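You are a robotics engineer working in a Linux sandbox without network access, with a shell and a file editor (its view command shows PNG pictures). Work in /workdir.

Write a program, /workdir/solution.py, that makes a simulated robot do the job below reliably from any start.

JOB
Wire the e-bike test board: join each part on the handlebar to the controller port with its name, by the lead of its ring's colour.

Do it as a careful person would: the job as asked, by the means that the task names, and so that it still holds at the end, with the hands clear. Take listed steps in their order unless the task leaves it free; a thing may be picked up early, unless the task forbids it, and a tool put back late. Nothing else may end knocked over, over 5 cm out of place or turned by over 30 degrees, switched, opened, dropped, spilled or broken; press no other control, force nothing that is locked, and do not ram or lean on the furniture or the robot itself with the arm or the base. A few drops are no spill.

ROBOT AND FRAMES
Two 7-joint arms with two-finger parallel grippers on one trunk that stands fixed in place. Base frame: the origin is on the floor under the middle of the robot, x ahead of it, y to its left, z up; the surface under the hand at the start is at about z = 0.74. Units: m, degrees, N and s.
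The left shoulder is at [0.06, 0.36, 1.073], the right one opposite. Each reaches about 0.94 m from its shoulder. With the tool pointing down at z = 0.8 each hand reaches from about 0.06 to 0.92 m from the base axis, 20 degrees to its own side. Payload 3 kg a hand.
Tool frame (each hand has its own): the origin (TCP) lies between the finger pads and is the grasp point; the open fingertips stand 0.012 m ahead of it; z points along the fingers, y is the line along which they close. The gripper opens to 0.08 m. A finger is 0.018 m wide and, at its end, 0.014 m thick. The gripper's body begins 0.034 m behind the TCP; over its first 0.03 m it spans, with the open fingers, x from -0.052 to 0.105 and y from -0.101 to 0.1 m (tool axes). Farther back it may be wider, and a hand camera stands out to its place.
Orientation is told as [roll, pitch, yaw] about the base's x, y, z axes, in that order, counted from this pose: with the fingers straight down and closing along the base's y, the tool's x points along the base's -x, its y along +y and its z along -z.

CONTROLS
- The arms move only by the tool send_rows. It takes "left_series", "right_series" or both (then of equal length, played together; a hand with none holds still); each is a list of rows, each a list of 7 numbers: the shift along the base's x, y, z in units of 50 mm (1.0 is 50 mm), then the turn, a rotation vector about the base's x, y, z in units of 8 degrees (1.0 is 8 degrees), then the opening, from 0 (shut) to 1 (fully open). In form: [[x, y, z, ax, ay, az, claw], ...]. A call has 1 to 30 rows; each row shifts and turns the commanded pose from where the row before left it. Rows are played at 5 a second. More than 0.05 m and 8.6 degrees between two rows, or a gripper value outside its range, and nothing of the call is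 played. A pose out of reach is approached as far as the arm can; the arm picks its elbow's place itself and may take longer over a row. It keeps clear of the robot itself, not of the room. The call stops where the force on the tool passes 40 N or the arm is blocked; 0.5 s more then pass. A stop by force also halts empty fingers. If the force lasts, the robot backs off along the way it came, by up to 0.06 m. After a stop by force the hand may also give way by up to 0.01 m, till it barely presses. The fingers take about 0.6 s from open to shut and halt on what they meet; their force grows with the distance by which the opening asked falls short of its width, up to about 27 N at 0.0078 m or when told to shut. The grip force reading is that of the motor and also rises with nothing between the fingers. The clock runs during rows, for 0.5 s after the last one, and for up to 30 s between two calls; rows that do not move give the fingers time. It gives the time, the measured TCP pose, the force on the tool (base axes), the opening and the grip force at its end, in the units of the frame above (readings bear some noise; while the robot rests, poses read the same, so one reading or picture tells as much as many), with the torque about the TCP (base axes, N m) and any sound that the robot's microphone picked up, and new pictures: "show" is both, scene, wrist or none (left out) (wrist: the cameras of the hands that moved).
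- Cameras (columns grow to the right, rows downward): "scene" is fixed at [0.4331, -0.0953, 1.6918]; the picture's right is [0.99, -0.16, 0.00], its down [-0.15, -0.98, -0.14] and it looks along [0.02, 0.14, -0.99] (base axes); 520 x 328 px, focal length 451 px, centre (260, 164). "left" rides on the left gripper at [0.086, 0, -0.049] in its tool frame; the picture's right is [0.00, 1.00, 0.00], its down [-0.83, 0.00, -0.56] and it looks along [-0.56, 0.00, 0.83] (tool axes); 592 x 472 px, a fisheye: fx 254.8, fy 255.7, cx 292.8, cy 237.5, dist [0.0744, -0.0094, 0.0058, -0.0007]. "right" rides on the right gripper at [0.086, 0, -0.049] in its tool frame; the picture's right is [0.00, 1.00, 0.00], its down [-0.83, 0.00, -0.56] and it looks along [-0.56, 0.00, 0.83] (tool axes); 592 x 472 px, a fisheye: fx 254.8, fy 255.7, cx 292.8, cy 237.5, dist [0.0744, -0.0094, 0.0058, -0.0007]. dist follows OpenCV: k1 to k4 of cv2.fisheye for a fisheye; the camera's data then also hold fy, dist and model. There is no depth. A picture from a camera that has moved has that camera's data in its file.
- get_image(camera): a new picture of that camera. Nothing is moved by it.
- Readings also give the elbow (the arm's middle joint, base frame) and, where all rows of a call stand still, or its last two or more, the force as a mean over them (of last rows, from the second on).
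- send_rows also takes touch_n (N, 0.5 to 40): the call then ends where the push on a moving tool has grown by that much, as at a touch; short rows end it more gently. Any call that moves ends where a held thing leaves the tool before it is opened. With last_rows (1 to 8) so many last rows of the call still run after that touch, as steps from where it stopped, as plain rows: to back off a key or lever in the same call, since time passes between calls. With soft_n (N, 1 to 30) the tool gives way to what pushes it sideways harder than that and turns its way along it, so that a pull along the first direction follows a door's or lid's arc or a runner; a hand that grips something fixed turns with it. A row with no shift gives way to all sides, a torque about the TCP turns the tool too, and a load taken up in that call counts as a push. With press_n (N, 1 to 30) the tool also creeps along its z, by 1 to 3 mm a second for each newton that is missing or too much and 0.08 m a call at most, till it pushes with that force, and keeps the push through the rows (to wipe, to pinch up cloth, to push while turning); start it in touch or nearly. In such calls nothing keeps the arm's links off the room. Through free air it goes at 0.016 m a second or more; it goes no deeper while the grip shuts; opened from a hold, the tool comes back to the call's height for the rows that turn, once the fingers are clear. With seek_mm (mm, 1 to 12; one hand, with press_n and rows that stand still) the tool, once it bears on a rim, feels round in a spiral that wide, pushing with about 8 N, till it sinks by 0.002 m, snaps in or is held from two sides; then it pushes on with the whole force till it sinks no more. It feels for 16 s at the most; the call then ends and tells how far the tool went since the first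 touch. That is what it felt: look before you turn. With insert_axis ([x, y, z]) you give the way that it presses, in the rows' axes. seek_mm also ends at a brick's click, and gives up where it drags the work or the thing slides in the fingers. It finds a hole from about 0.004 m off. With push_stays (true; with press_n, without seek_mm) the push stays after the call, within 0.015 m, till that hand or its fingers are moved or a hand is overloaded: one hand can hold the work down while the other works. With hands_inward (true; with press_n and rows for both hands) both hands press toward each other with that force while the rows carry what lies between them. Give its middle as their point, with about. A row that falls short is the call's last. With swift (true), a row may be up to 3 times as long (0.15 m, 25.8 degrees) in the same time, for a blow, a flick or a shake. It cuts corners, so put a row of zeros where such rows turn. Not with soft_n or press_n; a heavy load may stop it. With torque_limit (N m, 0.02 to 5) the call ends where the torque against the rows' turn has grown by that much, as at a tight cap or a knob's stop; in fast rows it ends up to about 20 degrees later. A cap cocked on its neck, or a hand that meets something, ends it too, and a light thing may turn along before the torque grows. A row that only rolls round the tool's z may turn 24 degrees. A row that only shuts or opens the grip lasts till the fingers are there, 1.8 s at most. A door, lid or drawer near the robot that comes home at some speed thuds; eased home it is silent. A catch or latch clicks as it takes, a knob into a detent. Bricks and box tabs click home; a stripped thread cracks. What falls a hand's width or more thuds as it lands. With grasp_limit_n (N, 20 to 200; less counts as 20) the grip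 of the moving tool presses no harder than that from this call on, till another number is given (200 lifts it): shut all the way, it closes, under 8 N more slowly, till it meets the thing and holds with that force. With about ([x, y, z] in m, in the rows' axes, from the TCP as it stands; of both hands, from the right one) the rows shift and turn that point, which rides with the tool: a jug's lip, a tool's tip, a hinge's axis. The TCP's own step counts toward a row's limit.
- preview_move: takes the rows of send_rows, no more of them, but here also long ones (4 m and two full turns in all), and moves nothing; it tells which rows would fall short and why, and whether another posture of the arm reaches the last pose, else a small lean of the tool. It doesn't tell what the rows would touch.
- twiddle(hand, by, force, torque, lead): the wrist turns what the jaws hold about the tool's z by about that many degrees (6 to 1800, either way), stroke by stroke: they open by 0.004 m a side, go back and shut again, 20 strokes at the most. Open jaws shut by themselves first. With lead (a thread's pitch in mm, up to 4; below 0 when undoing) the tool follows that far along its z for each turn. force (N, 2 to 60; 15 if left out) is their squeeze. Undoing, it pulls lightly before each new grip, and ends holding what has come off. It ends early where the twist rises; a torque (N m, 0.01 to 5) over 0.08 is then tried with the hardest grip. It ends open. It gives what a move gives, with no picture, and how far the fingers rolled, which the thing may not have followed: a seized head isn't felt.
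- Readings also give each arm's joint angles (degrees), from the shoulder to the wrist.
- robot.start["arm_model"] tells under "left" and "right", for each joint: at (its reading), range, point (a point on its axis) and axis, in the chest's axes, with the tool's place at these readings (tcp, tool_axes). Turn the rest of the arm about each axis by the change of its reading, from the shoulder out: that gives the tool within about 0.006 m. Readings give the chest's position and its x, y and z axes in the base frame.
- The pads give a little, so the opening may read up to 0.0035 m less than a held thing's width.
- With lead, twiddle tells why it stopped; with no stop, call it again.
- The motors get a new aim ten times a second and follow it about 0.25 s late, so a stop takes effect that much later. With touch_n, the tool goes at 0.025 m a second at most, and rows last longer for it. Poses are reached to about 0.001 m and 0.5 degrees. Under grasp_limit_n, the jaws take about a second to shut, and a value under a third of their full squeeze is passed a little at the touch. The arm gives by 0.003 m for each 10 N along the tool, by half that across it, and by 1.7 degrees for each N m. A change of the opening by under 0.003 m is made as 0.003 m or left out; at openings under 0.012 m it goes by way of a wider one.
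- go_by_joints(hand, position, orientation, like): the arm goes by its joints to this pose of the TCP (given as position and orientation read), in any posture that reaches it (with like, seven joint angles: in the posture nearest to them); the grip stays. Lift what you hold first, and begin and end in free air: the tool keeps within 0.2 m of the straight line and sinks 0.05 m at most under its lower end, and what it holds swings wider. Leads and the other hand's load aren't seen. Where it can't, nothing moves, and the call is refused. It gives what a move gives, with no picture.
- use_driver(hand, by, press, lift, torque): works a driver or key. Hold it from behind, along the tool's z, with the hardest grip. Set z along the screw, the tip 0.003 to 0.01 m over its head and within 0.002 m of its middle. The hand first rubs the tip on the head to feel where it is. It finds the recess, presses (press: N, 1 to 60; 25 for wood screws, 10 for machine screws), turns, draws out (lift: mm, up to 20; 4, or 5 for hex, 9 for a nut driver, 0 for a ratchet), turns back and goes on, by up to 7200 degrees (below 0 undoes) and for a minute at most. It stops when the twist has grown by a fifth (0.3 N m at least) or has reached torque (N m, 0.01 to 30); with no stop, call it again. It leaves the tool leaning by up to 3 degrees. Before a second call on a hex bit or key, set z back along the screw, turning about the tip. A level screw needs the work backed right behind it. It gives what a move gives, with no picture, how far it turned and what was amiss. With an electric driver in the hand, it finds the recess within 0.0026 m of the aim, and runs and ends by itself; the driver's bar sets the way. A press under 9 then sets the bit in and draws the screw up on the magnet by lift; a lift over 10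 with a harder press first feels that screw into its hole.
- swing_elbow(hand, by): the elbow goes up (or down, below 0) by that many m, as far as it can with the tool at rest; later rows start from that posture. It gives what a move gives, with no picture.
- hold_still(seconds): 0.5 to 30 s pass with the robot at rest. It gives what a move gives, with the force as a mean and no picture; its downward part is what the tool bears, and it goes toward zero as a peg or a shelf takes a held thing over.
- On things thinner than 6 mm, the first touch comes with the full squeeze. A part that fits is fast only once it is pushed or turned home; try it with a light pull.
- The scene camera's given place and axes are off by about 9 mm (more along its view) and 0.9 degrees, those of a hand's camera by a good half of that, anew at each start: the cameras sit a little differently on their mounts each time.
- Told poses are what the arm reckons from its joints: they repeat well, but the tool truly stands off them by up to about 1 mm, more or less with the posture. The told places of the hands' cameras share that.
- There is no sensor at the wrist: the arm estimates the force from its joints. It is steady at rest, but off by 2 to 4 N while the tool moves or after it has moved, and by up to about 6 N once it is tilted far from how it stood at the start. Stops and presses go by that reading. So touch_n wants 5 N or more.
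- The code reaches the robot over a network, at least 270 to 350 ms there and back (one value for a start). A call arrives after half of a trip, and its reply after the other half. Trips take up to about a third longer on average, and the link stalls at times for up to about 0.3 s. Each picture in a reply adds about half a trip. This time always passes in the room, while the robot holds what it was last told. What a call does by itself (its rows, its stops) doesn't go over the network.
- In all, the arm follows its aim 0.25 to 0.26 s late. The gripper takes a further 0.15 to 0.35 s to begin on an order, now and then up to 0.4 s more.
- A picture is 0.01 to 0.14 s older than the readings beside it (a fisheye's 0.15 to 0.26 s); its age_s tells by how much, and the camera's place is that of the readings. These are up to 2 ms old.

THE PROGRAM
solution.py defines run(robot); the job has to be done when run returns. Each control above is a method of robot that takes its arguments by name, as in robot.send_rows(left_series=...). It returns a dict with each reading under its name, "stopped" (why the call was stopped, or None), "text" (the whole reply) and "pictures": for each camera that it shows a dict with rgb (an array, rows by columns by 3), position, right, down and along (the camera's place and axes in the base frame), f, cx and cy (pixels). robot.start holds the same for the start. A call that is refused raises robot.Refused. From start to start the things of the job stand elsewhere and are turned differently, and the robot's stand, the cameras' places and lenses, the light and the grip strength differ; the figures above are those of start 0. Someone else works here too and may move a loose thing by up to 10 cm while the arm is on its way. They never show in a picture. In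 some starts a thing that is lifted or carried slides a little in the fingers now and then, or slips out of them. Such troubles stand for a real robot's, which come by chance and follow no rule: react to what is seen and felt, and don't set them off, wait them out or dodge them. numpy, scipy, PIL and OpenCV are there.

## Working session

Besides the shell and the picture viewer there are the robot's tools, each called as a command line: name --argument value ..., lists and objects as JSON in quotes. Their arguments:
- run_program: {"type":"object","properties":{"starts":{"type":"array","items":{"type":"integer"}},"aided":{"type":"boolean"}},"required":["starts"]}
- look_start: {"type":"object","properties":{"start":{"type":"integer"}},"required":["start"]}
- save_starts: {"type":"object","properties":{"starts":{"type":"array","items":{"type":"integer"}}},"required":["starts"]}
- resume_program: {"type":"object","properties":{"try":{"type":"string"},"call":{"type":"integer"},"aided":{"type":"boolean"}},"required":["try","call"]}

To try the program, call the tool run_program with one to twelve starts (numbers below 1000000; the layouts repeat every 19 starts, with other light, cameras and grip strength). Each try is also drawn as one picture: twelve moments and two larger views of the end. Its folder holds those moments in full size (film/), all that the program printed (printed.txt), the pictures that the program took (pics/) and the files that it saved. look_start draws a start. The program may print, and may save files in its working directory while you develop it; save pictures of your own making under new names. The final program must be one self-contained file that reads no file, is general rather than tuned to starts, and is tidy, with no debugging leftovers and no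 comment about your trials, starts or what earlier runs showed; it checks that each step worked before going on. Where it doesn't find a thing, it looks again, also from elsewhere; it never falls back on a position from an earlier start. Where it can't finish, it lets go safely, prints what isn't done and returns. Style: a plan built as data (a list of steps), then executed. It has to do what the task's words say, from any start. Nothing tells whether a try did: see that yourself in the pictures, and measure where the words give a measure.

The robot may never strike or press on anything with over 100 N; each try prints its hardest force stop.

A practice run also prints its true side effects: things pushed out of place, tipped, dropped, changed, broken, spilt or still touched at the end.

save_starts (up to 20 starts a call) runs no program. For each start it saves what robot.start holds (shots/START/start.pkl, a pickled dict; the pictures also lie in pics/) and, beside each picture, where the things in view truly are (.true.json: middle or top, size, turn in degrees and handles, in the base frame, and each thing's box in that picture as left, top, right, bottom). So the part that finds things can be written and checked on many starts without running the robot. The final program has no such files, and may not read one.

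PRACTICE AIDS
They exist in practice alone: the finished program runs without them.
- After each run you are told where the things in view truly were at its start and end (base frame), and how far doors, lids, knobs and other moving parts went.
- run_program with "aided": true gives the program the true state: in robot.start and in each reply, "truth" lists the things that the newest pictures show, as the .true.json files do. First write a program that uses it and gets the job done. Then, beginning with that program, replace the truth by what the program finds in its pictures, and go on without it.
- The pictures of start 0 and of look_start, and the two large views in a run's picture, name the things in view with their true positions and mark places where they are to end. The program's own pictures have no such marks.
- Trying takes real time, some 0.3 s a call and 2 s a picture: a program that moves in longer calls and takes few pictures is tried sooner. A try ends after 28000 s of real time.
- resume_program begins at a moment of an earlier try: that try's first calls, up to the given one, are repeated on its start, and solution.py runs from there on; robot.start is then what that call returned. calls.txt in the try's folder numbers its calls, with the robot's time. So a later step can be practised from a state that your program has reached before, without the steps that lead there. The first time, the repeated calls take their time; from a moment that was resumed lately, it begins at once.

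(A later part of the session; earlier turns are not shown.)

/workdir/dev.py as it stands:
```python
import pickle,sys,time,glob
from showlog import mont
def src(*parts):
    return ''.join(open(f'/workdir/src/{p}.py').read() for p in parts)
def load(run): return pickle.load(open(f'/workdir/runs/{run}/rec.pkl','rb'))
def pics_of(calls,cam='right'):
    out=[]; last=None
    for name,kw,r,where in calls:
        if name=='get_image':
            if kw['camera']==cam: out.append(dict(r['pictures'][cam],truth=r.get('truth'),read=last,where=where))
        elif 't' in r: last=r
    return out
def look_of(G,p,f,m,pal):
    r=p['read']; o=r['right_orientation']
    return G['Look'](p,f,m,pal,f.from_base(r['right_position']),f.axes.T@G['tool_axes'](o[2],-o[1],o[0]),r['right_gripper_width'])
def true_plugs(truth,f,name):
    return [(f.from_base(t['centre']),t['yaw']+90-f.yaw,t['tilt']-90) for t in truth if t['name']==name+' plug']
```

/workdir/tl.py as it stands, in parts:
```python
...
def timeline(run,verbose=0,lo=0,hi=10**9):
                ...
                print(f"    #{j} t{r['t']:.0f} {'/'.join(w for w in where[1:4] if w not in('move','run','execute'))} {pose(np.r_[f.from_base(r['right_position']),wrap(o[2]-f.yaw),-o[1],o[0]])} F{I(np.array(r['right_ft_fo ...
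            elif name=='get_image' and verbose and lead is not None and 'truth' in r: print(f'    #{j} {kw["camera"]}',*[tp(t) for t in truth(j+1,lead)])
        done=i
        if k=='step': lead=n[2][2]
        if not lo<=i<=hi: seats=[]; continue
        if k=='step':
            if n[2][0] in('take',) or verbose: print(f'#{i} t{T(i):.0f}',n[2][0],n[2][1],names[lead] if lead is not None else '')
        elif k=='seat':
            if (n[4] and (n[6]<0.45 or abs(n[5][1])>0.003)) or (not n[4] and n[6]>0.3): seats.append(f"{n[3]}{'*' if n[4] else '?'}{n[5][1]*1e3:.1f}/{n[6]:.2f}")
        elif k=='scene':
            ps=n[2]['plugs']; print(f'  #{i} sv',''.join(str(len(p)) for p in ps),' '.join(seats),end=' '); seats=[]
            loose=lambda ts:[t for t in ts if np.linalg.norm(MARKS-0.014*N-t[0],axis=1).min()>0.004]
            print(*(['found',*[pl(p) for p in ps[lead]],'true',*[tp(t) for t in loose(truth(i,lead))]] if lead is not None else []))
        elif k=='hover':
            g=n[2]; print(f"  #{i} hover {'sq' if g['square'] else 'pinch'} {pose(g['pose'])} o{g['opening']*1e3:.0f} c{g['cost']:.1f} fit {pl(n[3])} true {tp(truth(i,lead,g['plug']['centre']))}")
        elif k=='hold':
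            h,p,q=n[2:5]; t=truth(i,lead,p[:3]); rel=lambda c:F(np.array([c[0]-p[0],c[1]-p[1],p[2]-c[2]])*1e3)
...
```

run_program --starts '[0,1,2,5,6,7,8,9]' --aided true

```text
start 0: the program ran to its end; ended at 773 s after 340 calls; force stops 0; side effects: none; picture: runs/017_start0/film.png
truly, at the start (base frame, m): orange lead middle [0.502, -0.077, 0.743]; orange plug middle [0.378, 0.05, 0.746], turned 44.0 degrees; orange plug middle [0.626, -0.204, 0.746], turned -136.0 degrees; yellow lead middle [0.543, 0.039, 0.743]; yellow plug middle [0.42, 0.168, 0.746], turned 43.0 degrees; yellow plug middle [0.665, -0.09, 0.746], turned -137.0 degrees; green lead middle [0.43, -0.043, 0.743]; green plug middle [0.314, 0.092, 0.746], turned 40.0 degrees; green plug middle [0.545, -0.178, 0.746], turned -140.0 degrees; blue lead middle [0.475, -0.013, 0.743]; blue plug middle [0.349, 0.113, 0.746], turned 45.0 degrees; blue plug middle [0.601, -0.138, 0.746], turned -135.0 degrees; red lead middle [0.545, -0.037, 0.743]; red plug middle [0.416, 0.086, 0.746], turned 47.0 degrees; red plug middle [0.674, -0.159, 0.746], turned -133.0 degrees
truly, at the end (base frame, m): orange lead middle [0.439, 0.086, 0.8]; orange plug middle [0.465, 0.218, 0.835], turned -45.0 degrees; orange plug middle [0.534, 0.075, 0.78], turned -45.0 degrees; yellow lead middle [0.468, 0.05, 0.8]; yellow plug middle [0.532, 0.15, 0.835], turned -45.0 degrees; yellow plug middle [0.506, 0.103, 0.78], turned -45.0 degrees; green lead middle [0.585, -0.035, 0.791]; green plug middle [0.599, 0.082, 0.834], turned -42.0 degrees; green plug middle [0.619, -0.01, 0.78], turned -45.0 degrees; blue lead middle [0.561, -0.039, 0.785]; blue plug middle [0.667, 0.016,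 0.835], turned -45.0 degrees; blue plug middle [0.563, 0.046, 0.78], turned -45.0 degrees; red lead middle [0.605, -0.082, 0.793]; red plug middle [0.734, -0.051, 0.835], turned -45.0 degrees; red plug middle [0.591, 0.018, 0.779], turned -45.0 degrees
Setback with the red lead (take): no plug of it lies where the hand can take it.
Setback with the red lead (unplug): the fingers did not close on the plug alone.
Setback with the red lead (unplug): the fingers did not close on the plug alone.
All five leads are wired.
real s 1620 cpu 45 sim 772.0

start 1: the program ran to its end; ended at 584 s after 262 calls; force stops 0; side effects: none; picture: runs/017_start1/film.png
truly, at the start (base frame, m): orange lead middle [0.447, -0.027, 0.743]; orange plug middle [0.321, 0.098, 0.746], turned 45.0 degrees; orange plug middle [0.573, -0.153, 0.746], turned -135.0 degrees; yellow lead middle [0.494, 0.065, 0.743]; yellow plug middle [0.368, 0.19, 0.746], turned 45.0 degrees; yellow plug middle [0.62, -0.06, 0.746], turned -135.0 degrees; green lead middle [0.477, -0.109, 0.743]; green plug middle [0.345, 0.01, 0.746], turned 48.0 degrees; green plug middle [0.608, -0.229, 0.746], turned -132.0 degrees; blue lead middle [0.44, 0.023, 0.743]; blue plug middle [0.314, 0.148, 0.746], turned 45.0 degrees; blue plug middle [0.566, -0.103, 0.746], turned -135.0 degrees; red lead middle [0.507, 0.0, 0.743]; red plug middle [0.38, 0.125, 0.746], turned 45.0 degrees; red plug middle [0.633, -0.124, 0.746], turned -135.0 degrees
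truly, at the end (base frame, m): orange lead middle [0.404, 0.121, 0.801]; orange plug middle [0.43, 0.253, 0.836], turned -46.0 degrees; orange plug middle [0.499, 0.11, 0.78], turned -45.0 degrees; yellow lead middle [0.434, 0.086, 0.798]; yellow plug middle [0.497, 0.186, 0.835], turned -45.0 degrees; yellow plug middle [0.471, 0.138, 0.78], turned -45.0 degrees; green lead middle [0.545, -0.004, 0.797]; green plug middle [0.564, 0.118, 0.835], turned -44.0 degrees; green plug middle [0.584, 0.025, 0.78], turned -45.0 degrees; blue lead middle [0.525, -0.004, 0.786]; blue plug middle [0.631, 0.051, 0.835], turned -45.0 degrees; blue plug middle [0.527, 0.082, 0.78], turned -45.0 degrees; red lead middle [0.57, -0.047, 0.795]; red plug middle [0.698, -0.016, 0.835], turned -45.0 degrees; red plug middle [0.556, 0.054, 0.78], turned -45.0 degrees
All five leads are wired.
real s 1241 cpu 32 sim 582.9

start 2: the program ran to its end; ended at 701 s after 301 calls; force stops 0; side effects: none; picture: runs/017_start2/film.png
truly, at the start (base frame, m): orange lead middle [0.574, -0.065, 0.745]; orange plug middle [0.507, 0.099, 0.747], turned 22.0 degrees; orange plug middle [0.665, -0.217, 0.746], turned -142.0 degrees; yellow lead middle [0.554, 0.011, 0.744]; yellow plug middle [0.432, 0.14, 0.746], turned 41.0 degrees; yellow plug middle [0.664, -0.126, 0.747], turned -150.0 degrees; green lead middle [0.466, -0.101, 0.743]; green plug middle [0.336, 0.021, 0.746], turned 47.0 degrees; green plug middle [0.595, -0.223, 0.746], turned -133.0 degrees; blue lead middle [0.467, -0.01, 0.743]; blue plug middle [0.341, 0.115, 0.746], turned 45.0 degrees; blue plug middle [0.594, -0.135, 0.746], turned -135.0 degrees; red lead middle [0.6, -0.062, 0.743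]; red plug middle [0.455, 0.037, 0.746], turned 50.0 degrees; red plug middle [0.743, -0.165, 0.746], turned -132.0 degrees
truly, at the end (base frame, m): orange lead middle [0.441, 0.095, 0.798]; orange plug middle [0.465, 0.218, 0.835], turned -45.0 degrees; orange plug middle [0.534, 0.075, 0.78], turned -45.0 degrees; yellow lead middle [0.468, 0.051, 0.798]; yellow plug middle [0.532, 0.15, 0.835], turned -45.0 degrees; yellow plug middle [0.506, 0.103, 0.78], turned -45.0 degrees; green lead middle [0.566, -0.028, 0.78]; green plug middle [0.599, 0.083, 0.835], turned -44.0 degrees; green plug middle [0.619, -0.01, 0.78], turned -45.0 degrees; blue lead middle [0.559, -0.039, 0.786]; blue plug middle [0.667, 0.016, 0.835], turned -45.0 degrees; blue plug middle [0.563, 0.047, 0.78], turned -45.0 degrees; red lead middle [0.605, -0.083, 0.793]; red plug middle [0.734, -0.051, 0.834], turned -44.0 degrees; red plug middle [0.591, 0.018, 0.78], turned -45.0 degrees
Setback with the orange lead (plug_in): the plug did not snap in.
All five leads are wired.
real s 1464 cpu 39 sim 700.1

start 5: the program ran to its end; ended at 572 s after 257 calls; force stops 0; side effects: none; picture: runs/017_start5/film.png
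truly, at the start (base frame, m): orange lead middle [0.521, -0.075, 0.744]; orange plug middle [0.375, 0.024, 0.746], turned 48.0 degrees; orange plug middle [0.674, -0.165, 0.746], turned -122.0 degrees; yellow lead middle [0.546, 0.006, 0.744]; yellow plug middle [0.397, 0.102, 0.746], turned 68.0 degrees; yellow plug middle [0.679, -0.112, 0.746], turned -133.0 degrees; green lead middle [0.397, -0.021, 0.743]; green plug middle [0.273, 0.106, 0.746], turned 44.0 degrees; green plug middle [0.521, -0.148, 0.746], turned -136.0 degrees; blue lead middle [0.466, -0.012, 0.743]; blue plug middle [0.334, 0.107, 0.747], turned 51.0 degrees; blue plug middle [0.587, -0.142, 0.747], turned -138.0 degrees; red lead middle [0.489, 0.05, 0.743]; red plug middle [0.382, 0.192, 0.746], turned 39.0 degrees; red plug middle [0.597, -0.091, 0.746], turned -143.0 degrees
truly, at the end (base frame, m): orange lead middle [0.402, 0.122, 0.801]; orange plug middle [0.43, 0.253, 0.835], turned -45.0 degrees; orange plug middle [0.499, 0.11, 0.78], turned -45.0 degrees; yellow lead middle [0.435, 0.085, 0.798]; yellow plug middle [0.497, 0.186, 0.835], turned -45.0 degrees; yellow plug middle [0.471, 0.138, 0.781], turned -45.0 degrees; green lead middle [0.545, -0.003, 0.794]; green plug middle [0.564, 0.119, 0.835], turned -45.0 degrees; green plug middle [0.584, 0.025, 0.78], turned -45.0 degrees; blue lead middle [0.525, -0.003, 0.785]; blue plug middle [0.631, 0.051, 0.835], turned -45.0 degrees; blue plug middle [0.527, 0.082, 0.78], turned -45.0 degrees; red lead middle [0.57, -0.046, 0.794]; red plug middle [0.698, -0.016, 0.835], turned -45.0 degrees; red plug middle [0.556, 0.054, 0.78], turned -45.0 degrees
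All five leads are wired.
real s 1116 cpu 32 sim 571.3

start 6: the program ran to its end; ended at 650 s after 277 calls; force stops 0; side effects: none; picture: runs/017_start6/film.png
truly, at the start (base frame, m): orange lead middle [0.522, -0.062, 0.745]; orange plug middle [0.487, 0.108, 0.747], turned 4.0 degrees; orange plug middle [0.617, -0.206, 0.746], turned -135.0 degrees; yellow lead middle [0.488, 0.075, 0.743]; yellow plug middle [0.356, 0.195, 0.746], turned 47.0 degrees; yellow plug middle [0.618, -0.045, 0.746], turned -133.0 degrees; green lead middle [0.395, -0.034, 0.743]; green plug middle [0.273, 0.096, 0.746], turned 43.0 degrees; green plug middle [0.517, -0.164, 0.746], turned -137.0 degrees; blue lead middle [0.425, 0.015, 0.743]; blue plug middle [0.29, 0.13, 0.746], turned 49.0 degrees; blue plug middle [0.561, -0.099, 0.746], turned -130.0 degrees; red lead middle [0.5, -0.012, 0.743]; red plug middle [0.375, 0.114, 0.746], turned 45.0 degrees; red plug middle [0.625, -0.138, 0.746], turned -135.0 degrees
truly, at the end (base frame, m): orange lead middle [0.402, 0.121, 0.803]; orange plug middle [0.43, 0.253, 0.835], turned -45.0 degrees; orange plug middle [0.499, 0.11, 0.781], turned -45.0 degrees; yellow lead middle [0.433, 0.085, 0.802]; yellow plug middle [0.497, 0.186, 0.835], turned -45.0 degrees; yellow plug middle [0.471, 0.138, 0.78], turned -45.0 degrees; green lead middle [0.546, -0.003, 0.796]; green plug middle [0.564, 0.118, 0.835], turned -44.0 degrees; green plug middle [0.584, 0.025, 0.78], turned -45.0 degrees; blue lead middle [0.525, -0.004, 0.785]; blue plug middle [0.631, 0.051, 0.835], turned -45.0 degrees; blue plug middle [0.527, 0.082, 0.78], turned -45.0 degrees; red lead middle [0.57, -0.047, 0.794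]; red plug middle [0.699, -0.016, 0.835], turned -45.0 degrees; red plug middle [0.556, 0.053, 0.78], turned -45.0 degrees
All five leads are wired.
real s 1275 cpu 34 sim 648.8

start 7: the program ran to its end; ended at 877 s after 406 calls; force stops 0; side effects: none; picture: runs/017_start7/film.png
truly, at the start (base frame, m): orange lead middle [0.732, -0.111, 0.743]; orange plug middle [0.578, -0.022, 0.746], turned 57.0 degrees; orange plug middle [0.887, -0.197, 0.746], turned -120.0 degrees; yellow lead middle [0.66, 0.032, 0.743]; yellow plug middle [0.538, 0.161, 0.746], turned 44.0 degrees; yellow plug middle [0.784, -0.095, 0.746], turned -135.0 degrees; green lead middle [0.633, -0.108, 0.743]; green plug middle [0.5, 0.011, 0.746], turned 48.0 degrees; green plug middle [0.764, -0.227, 0.746], turned -132.0 degrees; blue lead middle [0.595, -0.017, 0.745]; blue plug middle [0.464, 0.103, 0.746], turned 48.0 degrees; blue plug middle [0.719, -0.144, 0.747], turned -137.0 degrees; red lead middle [0.718, -0.006, 0.743]; red plug middle [0.592, 0.119, 0.746], turned 46.0 degrees; red plug middle [0.843, -0.134, 0.746], turned -135.0 degrees
truly, at the end (base frame, m): orange lead middle [0.575, 0.108, 0.797]; orange plug middle [0.676, 0.075, 0.78], turned -46.0 degrees; orange plug middle [0.606, 0.218, 0.835], turned -45.0 degrees; yellow lead middle [0.603, 0.061, 0.784]; yellow plug middle [0.674, 0.15, 0.835], turned -45.0 degrees; yellow plug middle [0.647, 0.103, 0.78], turned -45.0 degrees; green lead middle [0.713, -0.026, 0.781]; green plug middle [0.741, 0.083, 0.835], turned -45.0 degrees; green plug middle [0.761, -0.01, 0.78], turned -45.0 degrees; blue lead middle [0.69, -0.02, 0.784]; blue plug middle [0.808, 0.016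, 0.835], turned -46.0 degrees; blue plug middle [0.704, 0.047, 0.78], turned -45.0 degrees; red lead middle [0.748, -0.081, 0.791]; red plug middle [0.875, -0.051, 0.835], turned -45.0 degrees; red plug middle [0.732, 0.018, 0.78], turned -44.0 degrees
Setback with the orange lead (take): its plug could not be laid so that the hand can take it squarely.
Setback with the orange lead (take): its plug could not be laid so that the hand can take it squarely.
Setback with the orange lead (take): the fingers did not close on the plug alone.
All five leads are wired.
real s 1747 cpu 56 sim 876.4

start 8: the program ran to its end; ended at 707 s after 324 calls; force stops 0; side effects: none; picture: runs/017_start8/film.png
truly, at the start (base frame, m): orange lead middle [0.524, -0.107, 0.743]; orange plug middle [0.396, 0.017, 0.746], turned 46.0 degrees; orange plug middle [0.652, -0.231, 0.746], turned -134.0 degrees; yellow lead middle [0.574, 0.004, 0.743]; yellow plug middle [0.443, 0.123, 0.746], turned 48.0 degrees; yellow plug middle [0.706, -0.116, 0.746], turned -132.0 degrees; green lead middle [0.423, -0.041, 0.743]; green plug middle [0.292, 0.079, 0.746], turned 48.0 degrees; green plug middle [0.554, -0.161, 0.746], turned -132.0 degrees; blue lead middle [0.465, -0.013, 0.743]; blue plug middle [0.342, 0.115, 0.746], turned 44.0 degrees; blue plug middle [0.588, -0.142, 0.746], turned -136.0 degrees; red lead middle [0.539, -0.038, 0.743]; red plug middle [0.421, 0.095, 0.746], turned 42.0 degrees; red plug middle [0.657, -0.171, 0.746], turned -138.0 degrees
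truly, at the end (base frame, m): orange lead middle [0.436, 0.088, 0.799]; orange plug middle [0.465, 0.218, 0.835], turned -45.0 degrees; orange plug middle [0.534, 0.075, 0.78], turned -45.0 degrees; yellow lead middle [0.471, 0.05, 0.793]; yellow plug middle [0.532, 0.15, 0.835], turned -44.0 degrees; yellow plug middle [0.506, 0.103, 0.78], turned -45.0 degrees; green lead middle [0.581, -0.039, 0.796]; green plug middle [0.6, 0.083, 0.835], turned -45.0 degrees; green plug middle [0.619, -0.01, 0.78], turned -45.0 degrees; blue lead middle [0.561, -0.039, 0.785]; blue plug middle [0.667, 0.016, 0.835], turned -45.0 degrees; blue plug middle [0.562, 0.046, 0.779], turned -46.0 degrees; red lead middle [0.605, -0.082, 0.794]; red plug middle [0.734, -0.051, 0.835], turned -45.0 degrees; red plug middle [0.591, 0.018, 0.78], turned -45.0 degrees
All five leads are wired.
real s 1404 cpu 44 sim 706.7

start 9: the program ran to its end; ended at 832 s after 351 calls; force stops 0; side effects: none; picture: runs/017_start9/film.png
truly, at the start (base frame, m): orange lead middle [0.591, -0.058, 0.743]; orange plug middle [0.488, 0.087, 0.747], turned 33.0 degrees; orange plug middle [0.696, -0.201, 0.746], turned -144.0 degrees; yellow lead middle [0.53, 0.035, 0.743]; yellow plug middle [0.41, 0.165, 0.746], turned 42.0 degrees; yellow plug middle [0.651, -0.095, 0.746], turned -137.0 degrees; green lead middle [0.471, -0.098, 0.743]; green plug middle [0.34, 0.022, 0.746], turned 47.0 degrees; green plug middle [0.601, -0.219, 0.746], turned -133.0 degrees; blue lead middle [0.494, -0.044, 0.743]; blue plug middle [0.371, 0.084, 0.746], turned 44.0 degrees; blue plug middle [0.618, -0.172, 0.746], turned -136.0 degrees; red lead middle [0.511, -0.012, 0.743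]; red plug middle [0.387, 0.116, 0.746], turned 44.0 degrees; red plug middle [0.635, -0.139, 0.746], turned -136.0 degrees
truly, at the end (base frame, m): orange lead middle [0.44, 0.085, 0.803]; orange plug middle [0.465, 0.217, 0.835], turned -45.0 degrees; orange plug middle [0.534, 0.075, 0.78], turned -45.0 degrees; yellow lead middle [0.468, 0.051, 0.801]; yellow plug middle [0.532, 0.15, 0.835], turned -44.0 degrees; yellow plug middle [0.506, 0.103, 0.78], turned -48.0 degrees; green lead middle [0.563, -0.027, 0.779]; green plug middle [0.6, 0.083, 0.835], turned -44.0 degrees; green plug middle [0.619, -0.01, 0.78], turned -45.0 degrees; blue lead middle [0.568, -0.037, 0.774]; blue plug middle [0.667, 0.016, 0.835], turned -44.0 degrees; blue plug middle [0.563, 0.046, 0.78], turned -45.0 degrees; red lead middle [0.605, -0.082, 0.796]; red plug middle [0.734, -0.051, 0.836], turned -46.0 degrees; red plug middle [0.591, 0.018, 0.781], turned -46.0 degrees
Setback with the green lead (take): no plug of it lies where the hand can take it.
Setback with the green lead (take): no plug of it lies where the hand can take it.
All five leads are wired.
real s 1584 cpu 55 sim 831.5
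```

View /workdir/runs/017_start9/film.png

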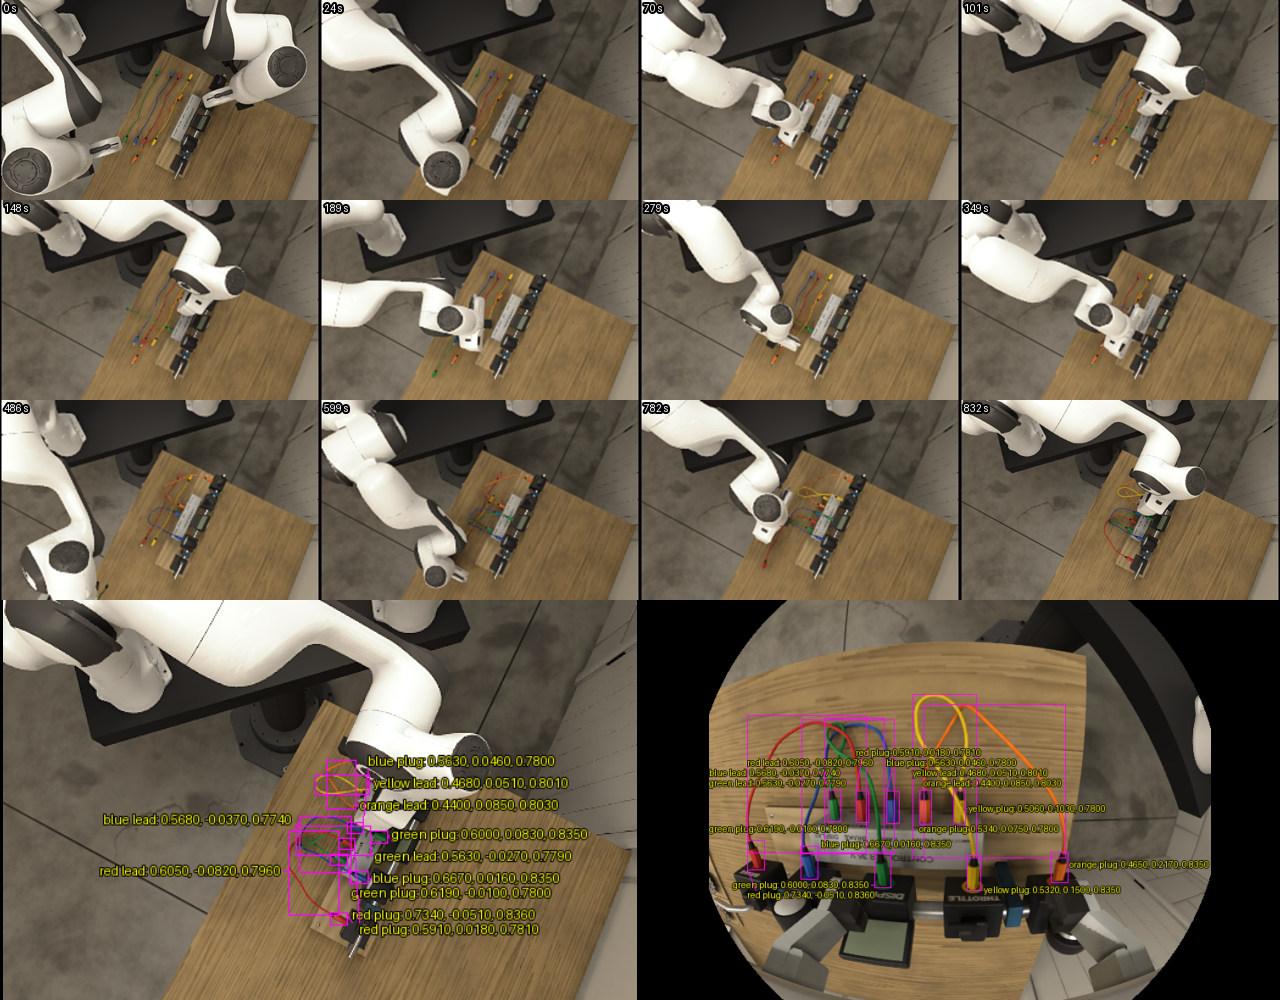

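```bash
cd /workdir; python tl.py 017_start0 | cut -c1-200
```

```text
   names [1 0 4 2 3] 0.95
  #19 sv 22222  
#19 t30 take (2, 20.0) green
  #21 hover sq (139,-184,15,-5,20) o22 c0.0 fit (144,-187,6,-5,-1)0.72 true (145,-186,6,-5,0)
  #30 hold (6.7,8.7,p0) fit (1.2,7.4,9.2) p-1 0.61 true (0.0,6.5,8.0) p0
  #32 seek 4 end-want (-1.0,0.4,0.1) SNAP 5s
#34 t82 take (2, 28.0) green
  #43 sv 22122  found (329,-124,6,11,0)0.86 true (329,-125,7,11,-1)
  #45 hover sq (323,-125,16,11,28) o22 c0.0 fit (329,-126,6,12,-1)0.83 true (329,-125,7,11,-1)
  #51 hold (6.6,9.4,p0) fit (1.1,8.4,6.6) p10 0.71 true (0.3,6.4,9.1) p0
  #53 seek 7 end-want (-1.0,1.1,-0.1) SNAP 5s
#55 t130 take (0, 20.0) orange
  #64 sv 22022  found (-132,-141,6,180,0)0.75 (222,-146,6,-1,0)0.85 true (-133,-141,7,179,0) (222,-147,7,-1,0)
  #66 hover sq (216,-146,15,-1,20) o22 c0.1 fit (221,-148,6,-1,-1)0.74 true (222,-147,7,-1,0)
  #75 hold (6.0,8.1,p0) fit (1.4,7.7,9.2) p0 0.68 true (0.3,5.4,8.3) p0
  #77 seek 1 end-want (-0.9,0.6,0.2) SNAP 4s
#79 t187 take (0, 28.0) orange
  #88 sv 12022  found (210,-128,6,16,0)0.86 true (210,-129,7,17,0)
  #90 hover sq (204,-130,16,16,28) o22 c0.0 fit (210,-130,6,17,-1)0.90 true (210,-129,7,17,0)
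  #96 hold (5.1,9.6,p0) fit (0.6,7.2,7.4) p8 0.70 true (-0.3,4.8,9.1) p1
  #98 seek 5 end-want (-0.8,1.0,-0.5) SNAP 4s
#100 t234 take (3, 20.0) blue
  #108 sv 02022 5*1.3/0.36 found (-197,-117,6,179,0)0.74 (157,-117,6,1,0)0.80 true (-199,-118,7,180,0) (157,-118,7,-0,0)
  #110 hover sq (151,-117,15,1,20) o22 c0.1 fit (156,-119,6,-0,-1)0.77 true (157,-118,7,-0,0)
  column -20
  #119 hold (6.3,8.4,p-0) fit (1.2,7.1,8.7) p-0 0.64 true (0.2,6.1,7.8) p0
  #121 seek 2 end-want (-1.1,0.2,-0.1) SNAP 5s
#123 t292 take (3, 28.0) blue
  #132 sv 02012 5*1.4/0.36 found (232,-136,6,23,0)0.90 true (232,-136,7,25,0)
  #134 hover sq (226,-138,16,23,28) o22 c0.0 fit (231,-137,6,24,-1)0.84 true (232,-136,7,25,0)
  #140 hold (6.0,8.7,p0) fit (1.0,7.9,5.9) p12 0.69 true (0.8,5.3,7.4) p1
  #142 seek 8 end-want (-1.2,0.6,-0.7) SNAP 5s
#144 t337 take (1, 20.0) yellow
  #153 sv 02002 5*1.2/0.39 found (-186,-28,6,179,0)0.72 (168,-38,6,-0,0)0.71 true (-187,-29,6,178,0) (168,-39,6,-2,0)
  #155 hover pinch (170,-39,15,-35,-20) o32 c2.4 fit (166,-39,6,-2,0)0.93 true (168,-39,6,-2,0)
  #169 sv 02002 5*1.1/0.33 found (304,-110,6,-2,0)0.78 (-45,-44,6,170,0)0.73 true (-46,-45,7,170,0) (304,-111,6,-3,0)
  #171 hover sq (298,-110,15,-2,20) o22 c0.0 fit (303,-112,6,-3,-1)0.91 true (304,-111,6,-3,0)
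  #180 hold (6.8,8.3,p0) fit (1.4,8.6,9.4) p2 0.72 true (0.2,6.4,7.6) p2
  #182 seek 0 end-want (-1.2,1.0,-0.2) SNAP 6s
#184 t432 take (1, 28.0) yellow
  #192 sv 01002 5*1.5/0.39 found (168,-134,6,17,0)0.84 true (168,-135,7,18,0)
  #194 hover sq (162,-136,16,17,28) o22 c0.1 fit (168,-136,6,18,-1)0.91 true (168,-135,7,18,0)
  #200 hold (5.4,8.9,p0) fit (1.1,7.8,5.8) p11 0.67 true (0.6,4.5,7.6) p0
  #202 seek 6 end-want (-1.0,0.7,-0.2) SNAP 5s
#204 t476 take (4, 20.0) red
  #213 sv 00002 5*1.2/0.31 found (224,-80,6,3,0)0.78 (-130,-90,6,-178,0)0.79 true (-132,-90,7,-179,0) (223,-81,6,2,0)
  #215 hover sq (218,-81,15,3,20) o22 c0.1 fit (222,-82,6,2,-1)0.79 true (223,-81,6,2,0)
  column -55
  #224 hold (5.8,8.2,p0) fit (1.4,6.0,9.8) p-2 0.60 true (0.7,5.1,8.2) p0
  #226 seek 3 end-want (-0.8,0.9,0.2) SNAP 5s
#228 t534 take (4, 28.0) red
  #237 sv 00000 5*1.6/0.34 found true (3,-257,-131,-131,-86)
  #245 sv 00000 5*3.2/0.52 6*2.9/0.32 8*3.5/0.45 found true (3,-257,-131,-131,-86)
  #253 sv 00000 6*4.3/0.38 found true (3,-257,-131,-131,-86)
  #262 sv 00000 5*1.1/0.37 found true (3,-257,-131,-131,-86)
    #263 t598 unplug (40,-22,57,90,20,0) F(-0,-2,5) w19.7  the force on the tool changed by as much as  
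  #275 sv 00000 5*1.2/0.32 found true (6,-255,-132,-123,-86)
  #288 sv 00000 5*1.4/0.34 6*3.2/0.55 found true (6,-255,-132,-125,-86)
    #291 t664 unplug (40,-50,47,90,20,0) F(-2,-1,3) w12.0  ['heard: pop']
  column -50
  #301 hold (5.9,7.5,p0) fit (1.4,9.3,10.1) p4 0.73 true (0.8,4.2,8.3) p3
  #303 seek 3 end-want (-1.4,-1.9,-0.8) NO 6s
  #306 hold (5.9,7.5,p0) fit (1.1,8.4,9.8) p6 0.74 true (0.2,4.2,8.2) p6
  #308 seek 3 end-want (-1.1,1.7,0.1) SNAP 5s
#310 t714 take (4, 28.0) red
  #319 sv 00001 5*1.0/0.36 found (252,-137,6,34,0)0.88 true (251,-138,7,36,0)
  #321 hover sq (247,-140,16,34,28) o22 c0.0 fit (252,-138,6,35,-1)0.87 true (251,-138,7,36,0)
  #327 hold (5.2,9.0,p0) fit (1.1,7.2,6.4) p10 0.67 true (0.5,4.3,8.0) p0
  #329 seek 9 end-want (-1.2,0.7,-0.4) SNAP 4s
  #340 sv 00000 5*1.5/0.36 found true
```

```bash
cd /workdir && sed -i 's/if (n\[4\] and (n\[6\]<0.45 or abs(n\[5\]\[1\])>0.003))/if (n[4] and (n[6]<0.25 or abs(n[5][1])>0.006))/' tl.py && python tl.py 017_start7 | cut -c1-200 | grep -v "SNAP\|hold (" 
```

```text
   names [1 0 4 2 3] 1.46
  #19 sv 22222  
#19 t28 take (2, 20.0) green
  #21 hover sq (229,-165,15,3,20) o22 c0.0 fit (235,-166,6,3,-1)0.74 true (235,-165,6,3,0)
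#34 t76 take (2, 28.0) green
  #42 sv 22122  found (323,-132,6,17,0)0.92 true (324,-133,7,18,0)
  #44 hover sq (318,-134,16,17,28) o22 c0.0 fit (323,-134,6,18,-1)0.85 true (324,-133,7,18,0)
#54 t119 take (3, 20.0) blue
  #63 sv 22022  found (-210,-143,6,-178,0)0.88 (145,-138,6,-2,0)0.87 true (-210,-142,6,-177,0) (145,-138,6,-2,0)
  #65 hover sq (141,-138,15,-2,20) o22 c0.3 fit (144,-138,6,-0,-0)0.85 true (145,-138,6,-2,0)
  column -20
#78 t176 take (3, 28.0) blue
  #87 sv 22012  found (228,-143,6,23,0)0.89 true (228,-143,7,23,0)
  #89 hover sq (222,-146,16,23,28) o22 c0.0 fit (228,-144,6,23,-1)0.85 true (228,-143,7,23,0)
#99 t220 take (0, 20.0) orange
  #108 sv 22002  found (302,-57,6,20,0)0.86 (-40,-151,6,-168,0)0.82 true (-40,-150,7,-168,0) (302,-57,6,19,0)
  #110 hover pinch (299,-60,16,40,28) o27 c1.7 fit (302,-58,6,20,-0)0.93 true (302,-57,6,19,0)
  #124 sv 22002  found (350,-113,6,0,0)0.91 (-3,-149,6,-172,0)0.88 true (-3,-148,7,-171,0) (350,-114,6,-0,0)
  #126 hover pinch (347,-113,16,0,28) o18 c1.5 fit (350,-115,6,0,-1)0.89 true (350,-114,6,-0,0)
  #140 sv 22002  found (354,-117,6,0,0)0.84 (2,-148,6,-171,0)0.83 true (1,-148,7,-171,0) (354,-117,6,-1,0)
  #142 hover pinch (350,-117,16,0,28) o18 c1.5 fit (354,-119,6,-1,-1)0.90 true (354,-117,6,-1,0)
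  #157 sv 22002  found (354,-118,6,0,0)0.88 (1,-148,6,-172,0)0.86 true (1,-148,7,-171,0) (354,-119,6,-1,0)
#157 t332 take (0, 20.0) orange
  #159 hover pinch (350,-118,16,0,28) o18 c1.5 fit (354,-119,6,-0,-1)0.90 true (354,-119,6,-1,0)
  #173 sv 22002  found (354,-118,6,1,0)0.87 (2,-148,6,-172,0)0.83 true (1,-148,7,-172,0) (354,-119,6,-0,0)
  #175 hover pinch (351,-118,16,1,28) o18 c1.5 fit (354,-120,6,-0,-1)0.90 true (354,-119,6,-0,0)
  #191 sv 22002  found (355,-117,6,1,0)0.88 (2,-148,6,-173,0)0.84 true (2,-147,7,-172,0) (354,-118,6,-1,0)
  #193 hover pinch (351,-117,16,1,28) o18 c1.5 fit (355,-119,6,-0,-1)0.90 true (354,-118,6,-1,0)
  #208 sv 22002  found (355,-116,6,0,0)0.86 (3,-148,6,-172,0)0.85 true (2,-147,7,-172,0) (355,-117,6,-1,0)
#208 t436 take (1, 20.0) yellow
  #210 hover pinch (152,-58,18,181,0) o18 c3.3 fit (156,-58,6,-0,1)0.89 true (157,-57,6,-0,0)
  #224 sv 22002  found (290,-126,6,-2,0)0.92 (-62,-79,6,170,0)0.87 true (-63,-77,7,170,0) (290,-127,7,-2,0)
  #226 hover sq (284,-126,15,-2,20) o22 c3.6 fit (290,-128,6,-1,-0)0.91 true (290,-127,7,-2,0)
#239 t513 take (1, 28.0) yellow
  #247 sv 21002  found (188,-134,6,9,0)0.91 true (188,-135,7,10,0)
  #249 hover sq (182,-135,16,9,28) o22 c2.9 fit (188,-135,6,10,-0)0.92 true (188,-135,7,10,0)
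#259 t555 take (0, 20.0) orange
  #268 sv 20002  found (33,-29,18,-29,-41)0.76 (-70,-129,10,-77,-16)0.81 true (-70,-128,10,140,-19) (34,-27,17,110,-42)
  #270 hover pinch (-69,-131,18,103,15) o18 c10.6 fit (-70,-128,10,-79,-15)0.89 true (-70,-128,10,140,-19)
  #284 sv 20002  found (-95,-135,6,-109,0)0.87 (39,-28,16,-29,-37)0.75 true (-96,-135,7,107,-4) (39,-27,16,102,-39)
#284 t602 take (0, 20.0) orange
  #286 hover pinch (-97,-140,13,231,0) o26 c6.9 fit (-96,-136,6,-108,-1)0.94 true (-96,-135,7,107,-4)
  #300 sv 20002  found (167,-33,6,2,0)0.86 (-126,-138,6,-164,0)0.85 true (-127,-136,6,-163,0) (167,-33,7,-177,0)
  #302 hover sq (-120,-136,15,196,20) o22 c5.1 fit (-126,-138,6,-163,-0)0.91 true (-127,-136,6,-163,0)
#317 t690 take (0, 28.0) orange
  #326 sv 10002  found (191,-131,6,14,0)0.88 true (192,-131,7,14,0)
  #328 hover sq (186,-133,16,14,28) o22 c0.0 fit (191,-132,6,14,-1)0.90 true (192,-131,7,14,0)
#338 t735 take (4, 20.0) red
  #346 sv 00002  found (207,-49,6,6,0)0.87 (-148,-39,6,178,0)0.87 true (-147,-39,7,176,0) (208,-49,7,5,0)
  #348 hover pinch (205,-50,15,26,15) o27 c1.7 fit (207,-50,6,6,-1)0.92 true (208,-49,7,5,0)
  #362 sv 00002  found (301,-109,6,-1,0)0.89 (-52,-70,6,172,0)0.87 true (-51,-69,7,172,0) (301,-110,6,-2,0)
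  #364 hover sq (295,-109,15,-1,20) o22 c0.0 fit (301,-111,6,-1,-1)0.84 true (301,-110,6,-2,0)
  column 60
#377 t822 take (4, 28.0) red
  #386 sv 00001  found (312,-127,6,10,0)0.87 true (313,-127,7,10,0)
  #388 hover sq (306,-128,16,10,28) o22 c0.0 fit (312,-129,6,10,-1)0.87 true (313,-127,7,10,0)
  #406 sv 00000  found true
```

```bash
cd /workdir && for s in 1 2 5 6 7 8 9; do echo "== $s"; python tl.py 017_start$s | cut -c1-200 | grep -B1 -A2 " NO " | grep "hold\|seek"; done; echo; python tl.py 017_start9 0 0 130 | cut -c1-200
```

```text
== 1
  #223 hold (4.6,8.4,p0) fit (-1.0,3.6,9.4) p-1 0.65 true (0.5,5.9,7.4) p1
  #225 seek 3 end-want (1.7,-2.9,0.6) NO 10s
  #228 hold (4.6,8.4,p-0) fit (-0.6,-2.2,10.0) p-6 0.72 true (0.4,5.6,8.5) p0
  #230 seek 3 end-want (0.5,-0.6,0.3) SNAP 5s
== 2
  #75 hold (5.9,8.5,p0) fit (-0.3,6.8,9.6) p-0 0.65 true (0.6,5.9,8.2) p1
  #77 seek 1 end-want (0.1,-3.6,3.9) NO 10s
  #80 hold (5.9,8.5,p0) fit (-0.4,-0.6,10.2) p-7 0.75 true (0.5,6.6,8.7) p-5
  #82 seek 1 end-want (0.0,-3.1,3.5) NO 6s
  #85 hold (5.9,8.5,p-0) fit (-0.3,-0.7,10.3) p-7 0.74 true (0.1,6.6,9.0) p-5
  #87 seek 1 end-want (0.0,-3.1,3.6) NO 6s
== 5
== 6
  #75 hold (6.5,9.1,p0) fit (1.4,5.6,10.5) p-1 0.62 true (0.5,5.4,9.6) p0
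  #77 seek 1 end-want (0.3,-2.3,3.6) NO 18s
  #80 hold (6.5,9.1,p0) fit (0.8,-3.2,10.9) p-8 0.76 true (-0.6,4.4,11.0) p-6
  #82 seek 1 end-want (-1.3,3.6,2.9) SNAP 6s
== 7
== 8
== 9

   names [1 0 4 2 3] 1.21
  #19 sv 22222  
#19 t32 take (2, 20.0) green
  #21 hover sq (208,-174,15,2,20) o22 c0.0 fit (214,-175,6,2,-1)0.71 true (213,-174,6,2,0)
  #30 hold (5.4,9.6,p0) fit (0.7,2.4,10.7) p-2 0.63 true (-0.4,3.8,10.0) p0
  #32 seek 4 end-want (-1.6,1.8,1.2) SNAP 10s
#34 t86 take (2, 28.0) green
  #43 sv 22022  found true (79,-259,-132,-112,-86)
  #51 sv 22022  found true (79,-259,-132,-112,-86)
  #59 sv 22022  found true (79,-259,-132,-112,-86)
  #68 sv 22022  found true (79,-259,-132,-112,-86)
    #71 t167 unplug (79,-50,49,90,20,0) F(0,2,1) w11.8  ['heard: pop']
  #81 hold (6.0,8.3,p0) fit (0.8,-1.4,8.0) p-3 0.47 true (-0.6,6.2,7.6) p-2
  #83 seek 4 end-want (-1.1,0.3,-0.1) SNAP 4s
#85 t205 take (2, 28.0) green
  #94 sv 22022  found true (88,-260,-131,-112,-86)
  #102 sv 22022  found true (88,-260,-131,-112,-86)
  #110 sv 22022  found true (88,-260,-131,-112,-86)
  #119 sv 22022  found true (88,-260,-131,-112,-86)
#119 t269 take (3, 20.0) blue
  #121 hover sq (187,-129,15,-0,20) o22 c0.0 fit (192,-129,6,-1,-1)0.82 true (192,-129,6,-1,0)
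  #130 hold (6.5,9.2,p0) fit (0.4,5.0,10.0) p-0 0.64 true (-0.1,5.9,8.8) p0
```

```bash
cd /workdir && python tl.py 017_start9 1 21 34 | cut -c1-200; python tl.py 017_start9 1 70 84 | cut -c1-200;  python tl.py 017_start0 1 215 227 | cut -c1-200; python tl.py 017_start9 0 160 260 | cut -c1-200
```

```text
  #21 hover sq (208,-174,15,2,20) o22 c0.0 fit (214,-175,6,2,-1)0.71 true (213,-174,6,2,0)
    #21 t48 pick/take (209,-176,16,2,20,0) F(-0,1,2) w22.3  
    #22 t50 grip/close_on/pick (209,-176,16,2,20,0) F(-0,1,2) w11.8  
#23 t50 draw_out (4,) green
    #23 t54 carry/draw_out (460,-115,341,15,50,0) F(-0,2,0) w11.8  
#24 t54 lay_tail (4,) green
    #24 t56 carry/lay_tail (461,-115,372,15,50,0) F(1,3,2) w11.8  
    #25 t60 carry/lay_tail (411,-71,359,90,50,0) F(3,-1,4) w11.8  
    #26 t65 carry/lay_tail (81,-55,150,115,20,0) F(1,0,2) w11.8  
#27 t65 bring (4,) green
    #27 t68 carry/bring (81,-44,90,90,20,0) F(1,0,2) w11.8  
    #28 t70 carry/bring (81,-44,50,90,20,0) F(-0,-0,1) w11.8  
#29 t70 plug_in (4,) green
    #29 right (61,-254,-156,-113,-83) (80,-40,40,90,0)
  #30 hold (5.4,9.6,p0) fit (0.7,2.4,10.7) p-2 0.63 true (-0.4,3.8,10.0) p0
    #30 t72 carry/plug_in (81,-34,50,90,20,0) F(2,-1,1) w11.8  
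    #31 t82 plug_in (78,-18,51,87,18,1) F(1,-2,1) w11.8  it sank and bears again, or is held from two ['heard: snap']
  #32 seek 4 end-want (-1.6,1.8,1.2) SNAP 10s
    #32 t84 grip/release/plug_in (78,-18,51,87,18,1) F(1,-0,1) w19.7  
    #33 t86 plug_in (78,-62,150,87,18,-0) F(2,0,0) w19.7  
#34 t86 take (2, 28.0) green
    #34 t88 survey/find_grasp (78,-62,199,87,18,-0) F(1,1,0) w19.7  
    #70 t164 grip/close_on/unplug (79,-20,48,90,20,0) F(-0,1,2) w11.9  
    #71 t167 unplug (79,-50,49,90,20,0) F(0,2,1) w11.8  ['heard: pop']
    #72 t169 carry/unplug (79,-80,168,90,20,0) F(-0,-0,-1) w11.8  
#73 t169 carry_over (4,) green
    #73 t176 carry/carry_over (431,-111,405,19,50,0) F(0,1,1) w11.8  
    #74 t178 carry/carry_over (460,-115,340,15,50,0) F(-0,2,3) w11.8  
#75 t178 lay_tail (4,) green
    #75 t181 carry/lay_tail (460,-115,371,15,50,0) F(-0,0,-1) w11.8  
    #76 t184 carry/lay_tail (411,-70,357,90,50,0) F(1,-1,2) w11.8  
    #77 t190 carry/lay_tail (80,-55,150,115,20,-0) F(2,-1,3) w11.8  
#78 t190 bring (4,) green
    #78 t192 carry/bring (80,-44,87,90,20,-0) F(1,-2,3) w11.8  
    #79 t194 carry/bring (80,-44,48,90,20,-0) F(2,0,3) w11.8  
#80 t194 plug_in (4,) green
    #80 right (61,-255,-152,-107,-79) (80,-38,40,90,-2)
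  #81 hold (6.0,8.3,p0) fit (0.8,-1.4,8.0) p-3 0.47 true (-0.6,6.2,7.6) p-2
    #81 t197 carry/plug_in (81,-33,48,90,20,-0) F(0,-0,1) w11.8  
    #82 t201 plug_in (79,-20,48,90,19,-0) F(1,-1,0) w11.8  it sank and bears again, or is held from two ['heard: snap']
  #83 seek 4 end-want (-1.1,0.3,-0.1) SNAP 4s
    #83 t203 grip/release/plug_in (79,-20,48,90,19,-0) F(0,0,1) w19.7  
    #84 t205 plug_in (78,-64,148,90,19,-0) F(0,1,-1) w19.7  
  #215 hover sq (218,-81,15,3,20) o22 c0.1 fit (222,-82,6,2,-1)0.79 true (223,-81,6,2,0)
    #215 t500 pick/take (218,-83,15,3,20,0) F(-0,-3,2) w21.8  
    #216 t502 grip/close_on/pick (218,-83,15,3,20,-0) F(-1,-3,4) w12.0  
#217 t502 draw_out (3,) red
    #217 t506 carry/draw_out (421,-116,339,15,50,-0) F(-1,-4,-0) w12.0  
#218 t506 lay_tail (3,) red
    #218 t508 carry/lay_tail (421,-116,371,15,50,-0) F(-1,-4,-2) w12.0  
    #219 t512 carry/lay_tail (371,-71,357,90,50,0) F(-2,-4,-0) w12.0  
    #220 t517 carry/lay_tail (41,-56,149,115,20,0) F(-1,-2,-0) w12.0  
#221 t517 bring (3,) red
  column -55
    #221 t520 carry/bring (-14,-45,87,90,20,0) F(-0,-1,1) w12.0  
    #222 t522 carry/bring (41,-44,47,90,20,0) F(-1,-1,1) w12.0  
#223 t522 plug_in (3,) red
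    #223 right (-10,-260,-151,-100,-86) (42,-39,38,90,0)
  #224 hold (5.8,8.2,p0) fit (1.4,6.0,9.8) p-2 0.60 true (0.7,5.1,8.2) p0
    #224 t525 carry/plug_in (41,-35,47,90,20,0) F(0,-2,2) w12.0  
    #225 t530 plug_in (39,-19,48,90,18,0) F(-2,-3,-1) w12.0  it sank and bears again, or is held from two ['heard: snap']
  #226 seek 3 end-want (-0.8,0.9,0.2) SNAP 5s
    #226 t531 grip/release/plug_in (39,-19,49,90,18,0) F(-2,-1,0) w19.9  
    #227 t534 plug_in (40,-64,148,90,18,0) F(-0,-2,0) w19.9  
  #164 sv 22002  found (-81,-39,6,168,0)0.84 (269,-94,6,-7,0)0.77 true (-83,-38,7,168,-2) (268,-94,6,-9,0)
  #166 hover sq (263,-93,15,-7,20) o22 c0.0 fit (269,-94,6,-8,-1)0.69 true (268,-94,6,-9,0)
  #175 hold (4.6,9.0,p0) fit (0.5,-0.1,10.6) p-4 0.79 true (-0.6,2.8,8.5) p0
  #177 seek 1 end-want (-1.0,2.2,0.3) SNAP 5s
#179 t420 take (0, 28.0) orange
  #187 sv 12002  found (211,-147,6,19,0)0.89 true (210,-146,7,20,0)
  #189 hover sq (206,-149,16,19,28) o22 c0.0 fit (211,-147,6,20,-1)0.90 true (210,-146,7,20,0)
  #195 hold (5.0,8.9,p0) fit (0.2,3.1,6.5) p9 0.78 true (-1.3,4.3,8.6) p0
  #197 seek 5 end-want (-1.2,0.9,0.5) SNAP 5s
    #202 t477 unplug (80,-49,49,90,20,-0) F(-0,3,1) w11.8  ['heard: pop']
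  column -15
  #212 hold (5.7,9.4,p-0) fit (0.3,0.4,9.6) p-3 0.64 true (-0.9,6.2,8.5) p-1
  #214 seek 4 end-want (-0.9,0.1,0.3) SNAP 5s
#216 t517 take (2, 28.0) green
  #225 sv 02102  found (319,-119,6,22,0)0.88 true (317,-118,7,24,0)
  #227 hover sq (313,-121,16,22,28) o22 c0.0 fit (318,-119,6,24,-1)0.85 true (317,-118,7,24,0)
  #233 hold (5.6,9.7,p-0) fit (0.7,6.0,7.7) p9 0.81 true (-0.4,4.7,10.3) p0
  #235 seek 7 end-want (-1.0,0.9,0.5) SNAP 5s
#237 t565 take (1, 20.0) yellow
  #246 sv 02002  found (-190,-38,6,178,0)0.85 (164,-53,6,-0,0)0.84 true (-192,-38,7,177,0) (164,-52,6,-1,0)
  #248 hover pinch (164,-53,13,-0,0) o18 c1.5 fit (164,-53,6,-1,-0)0.92 true (164,-52,6,-1,0)
```

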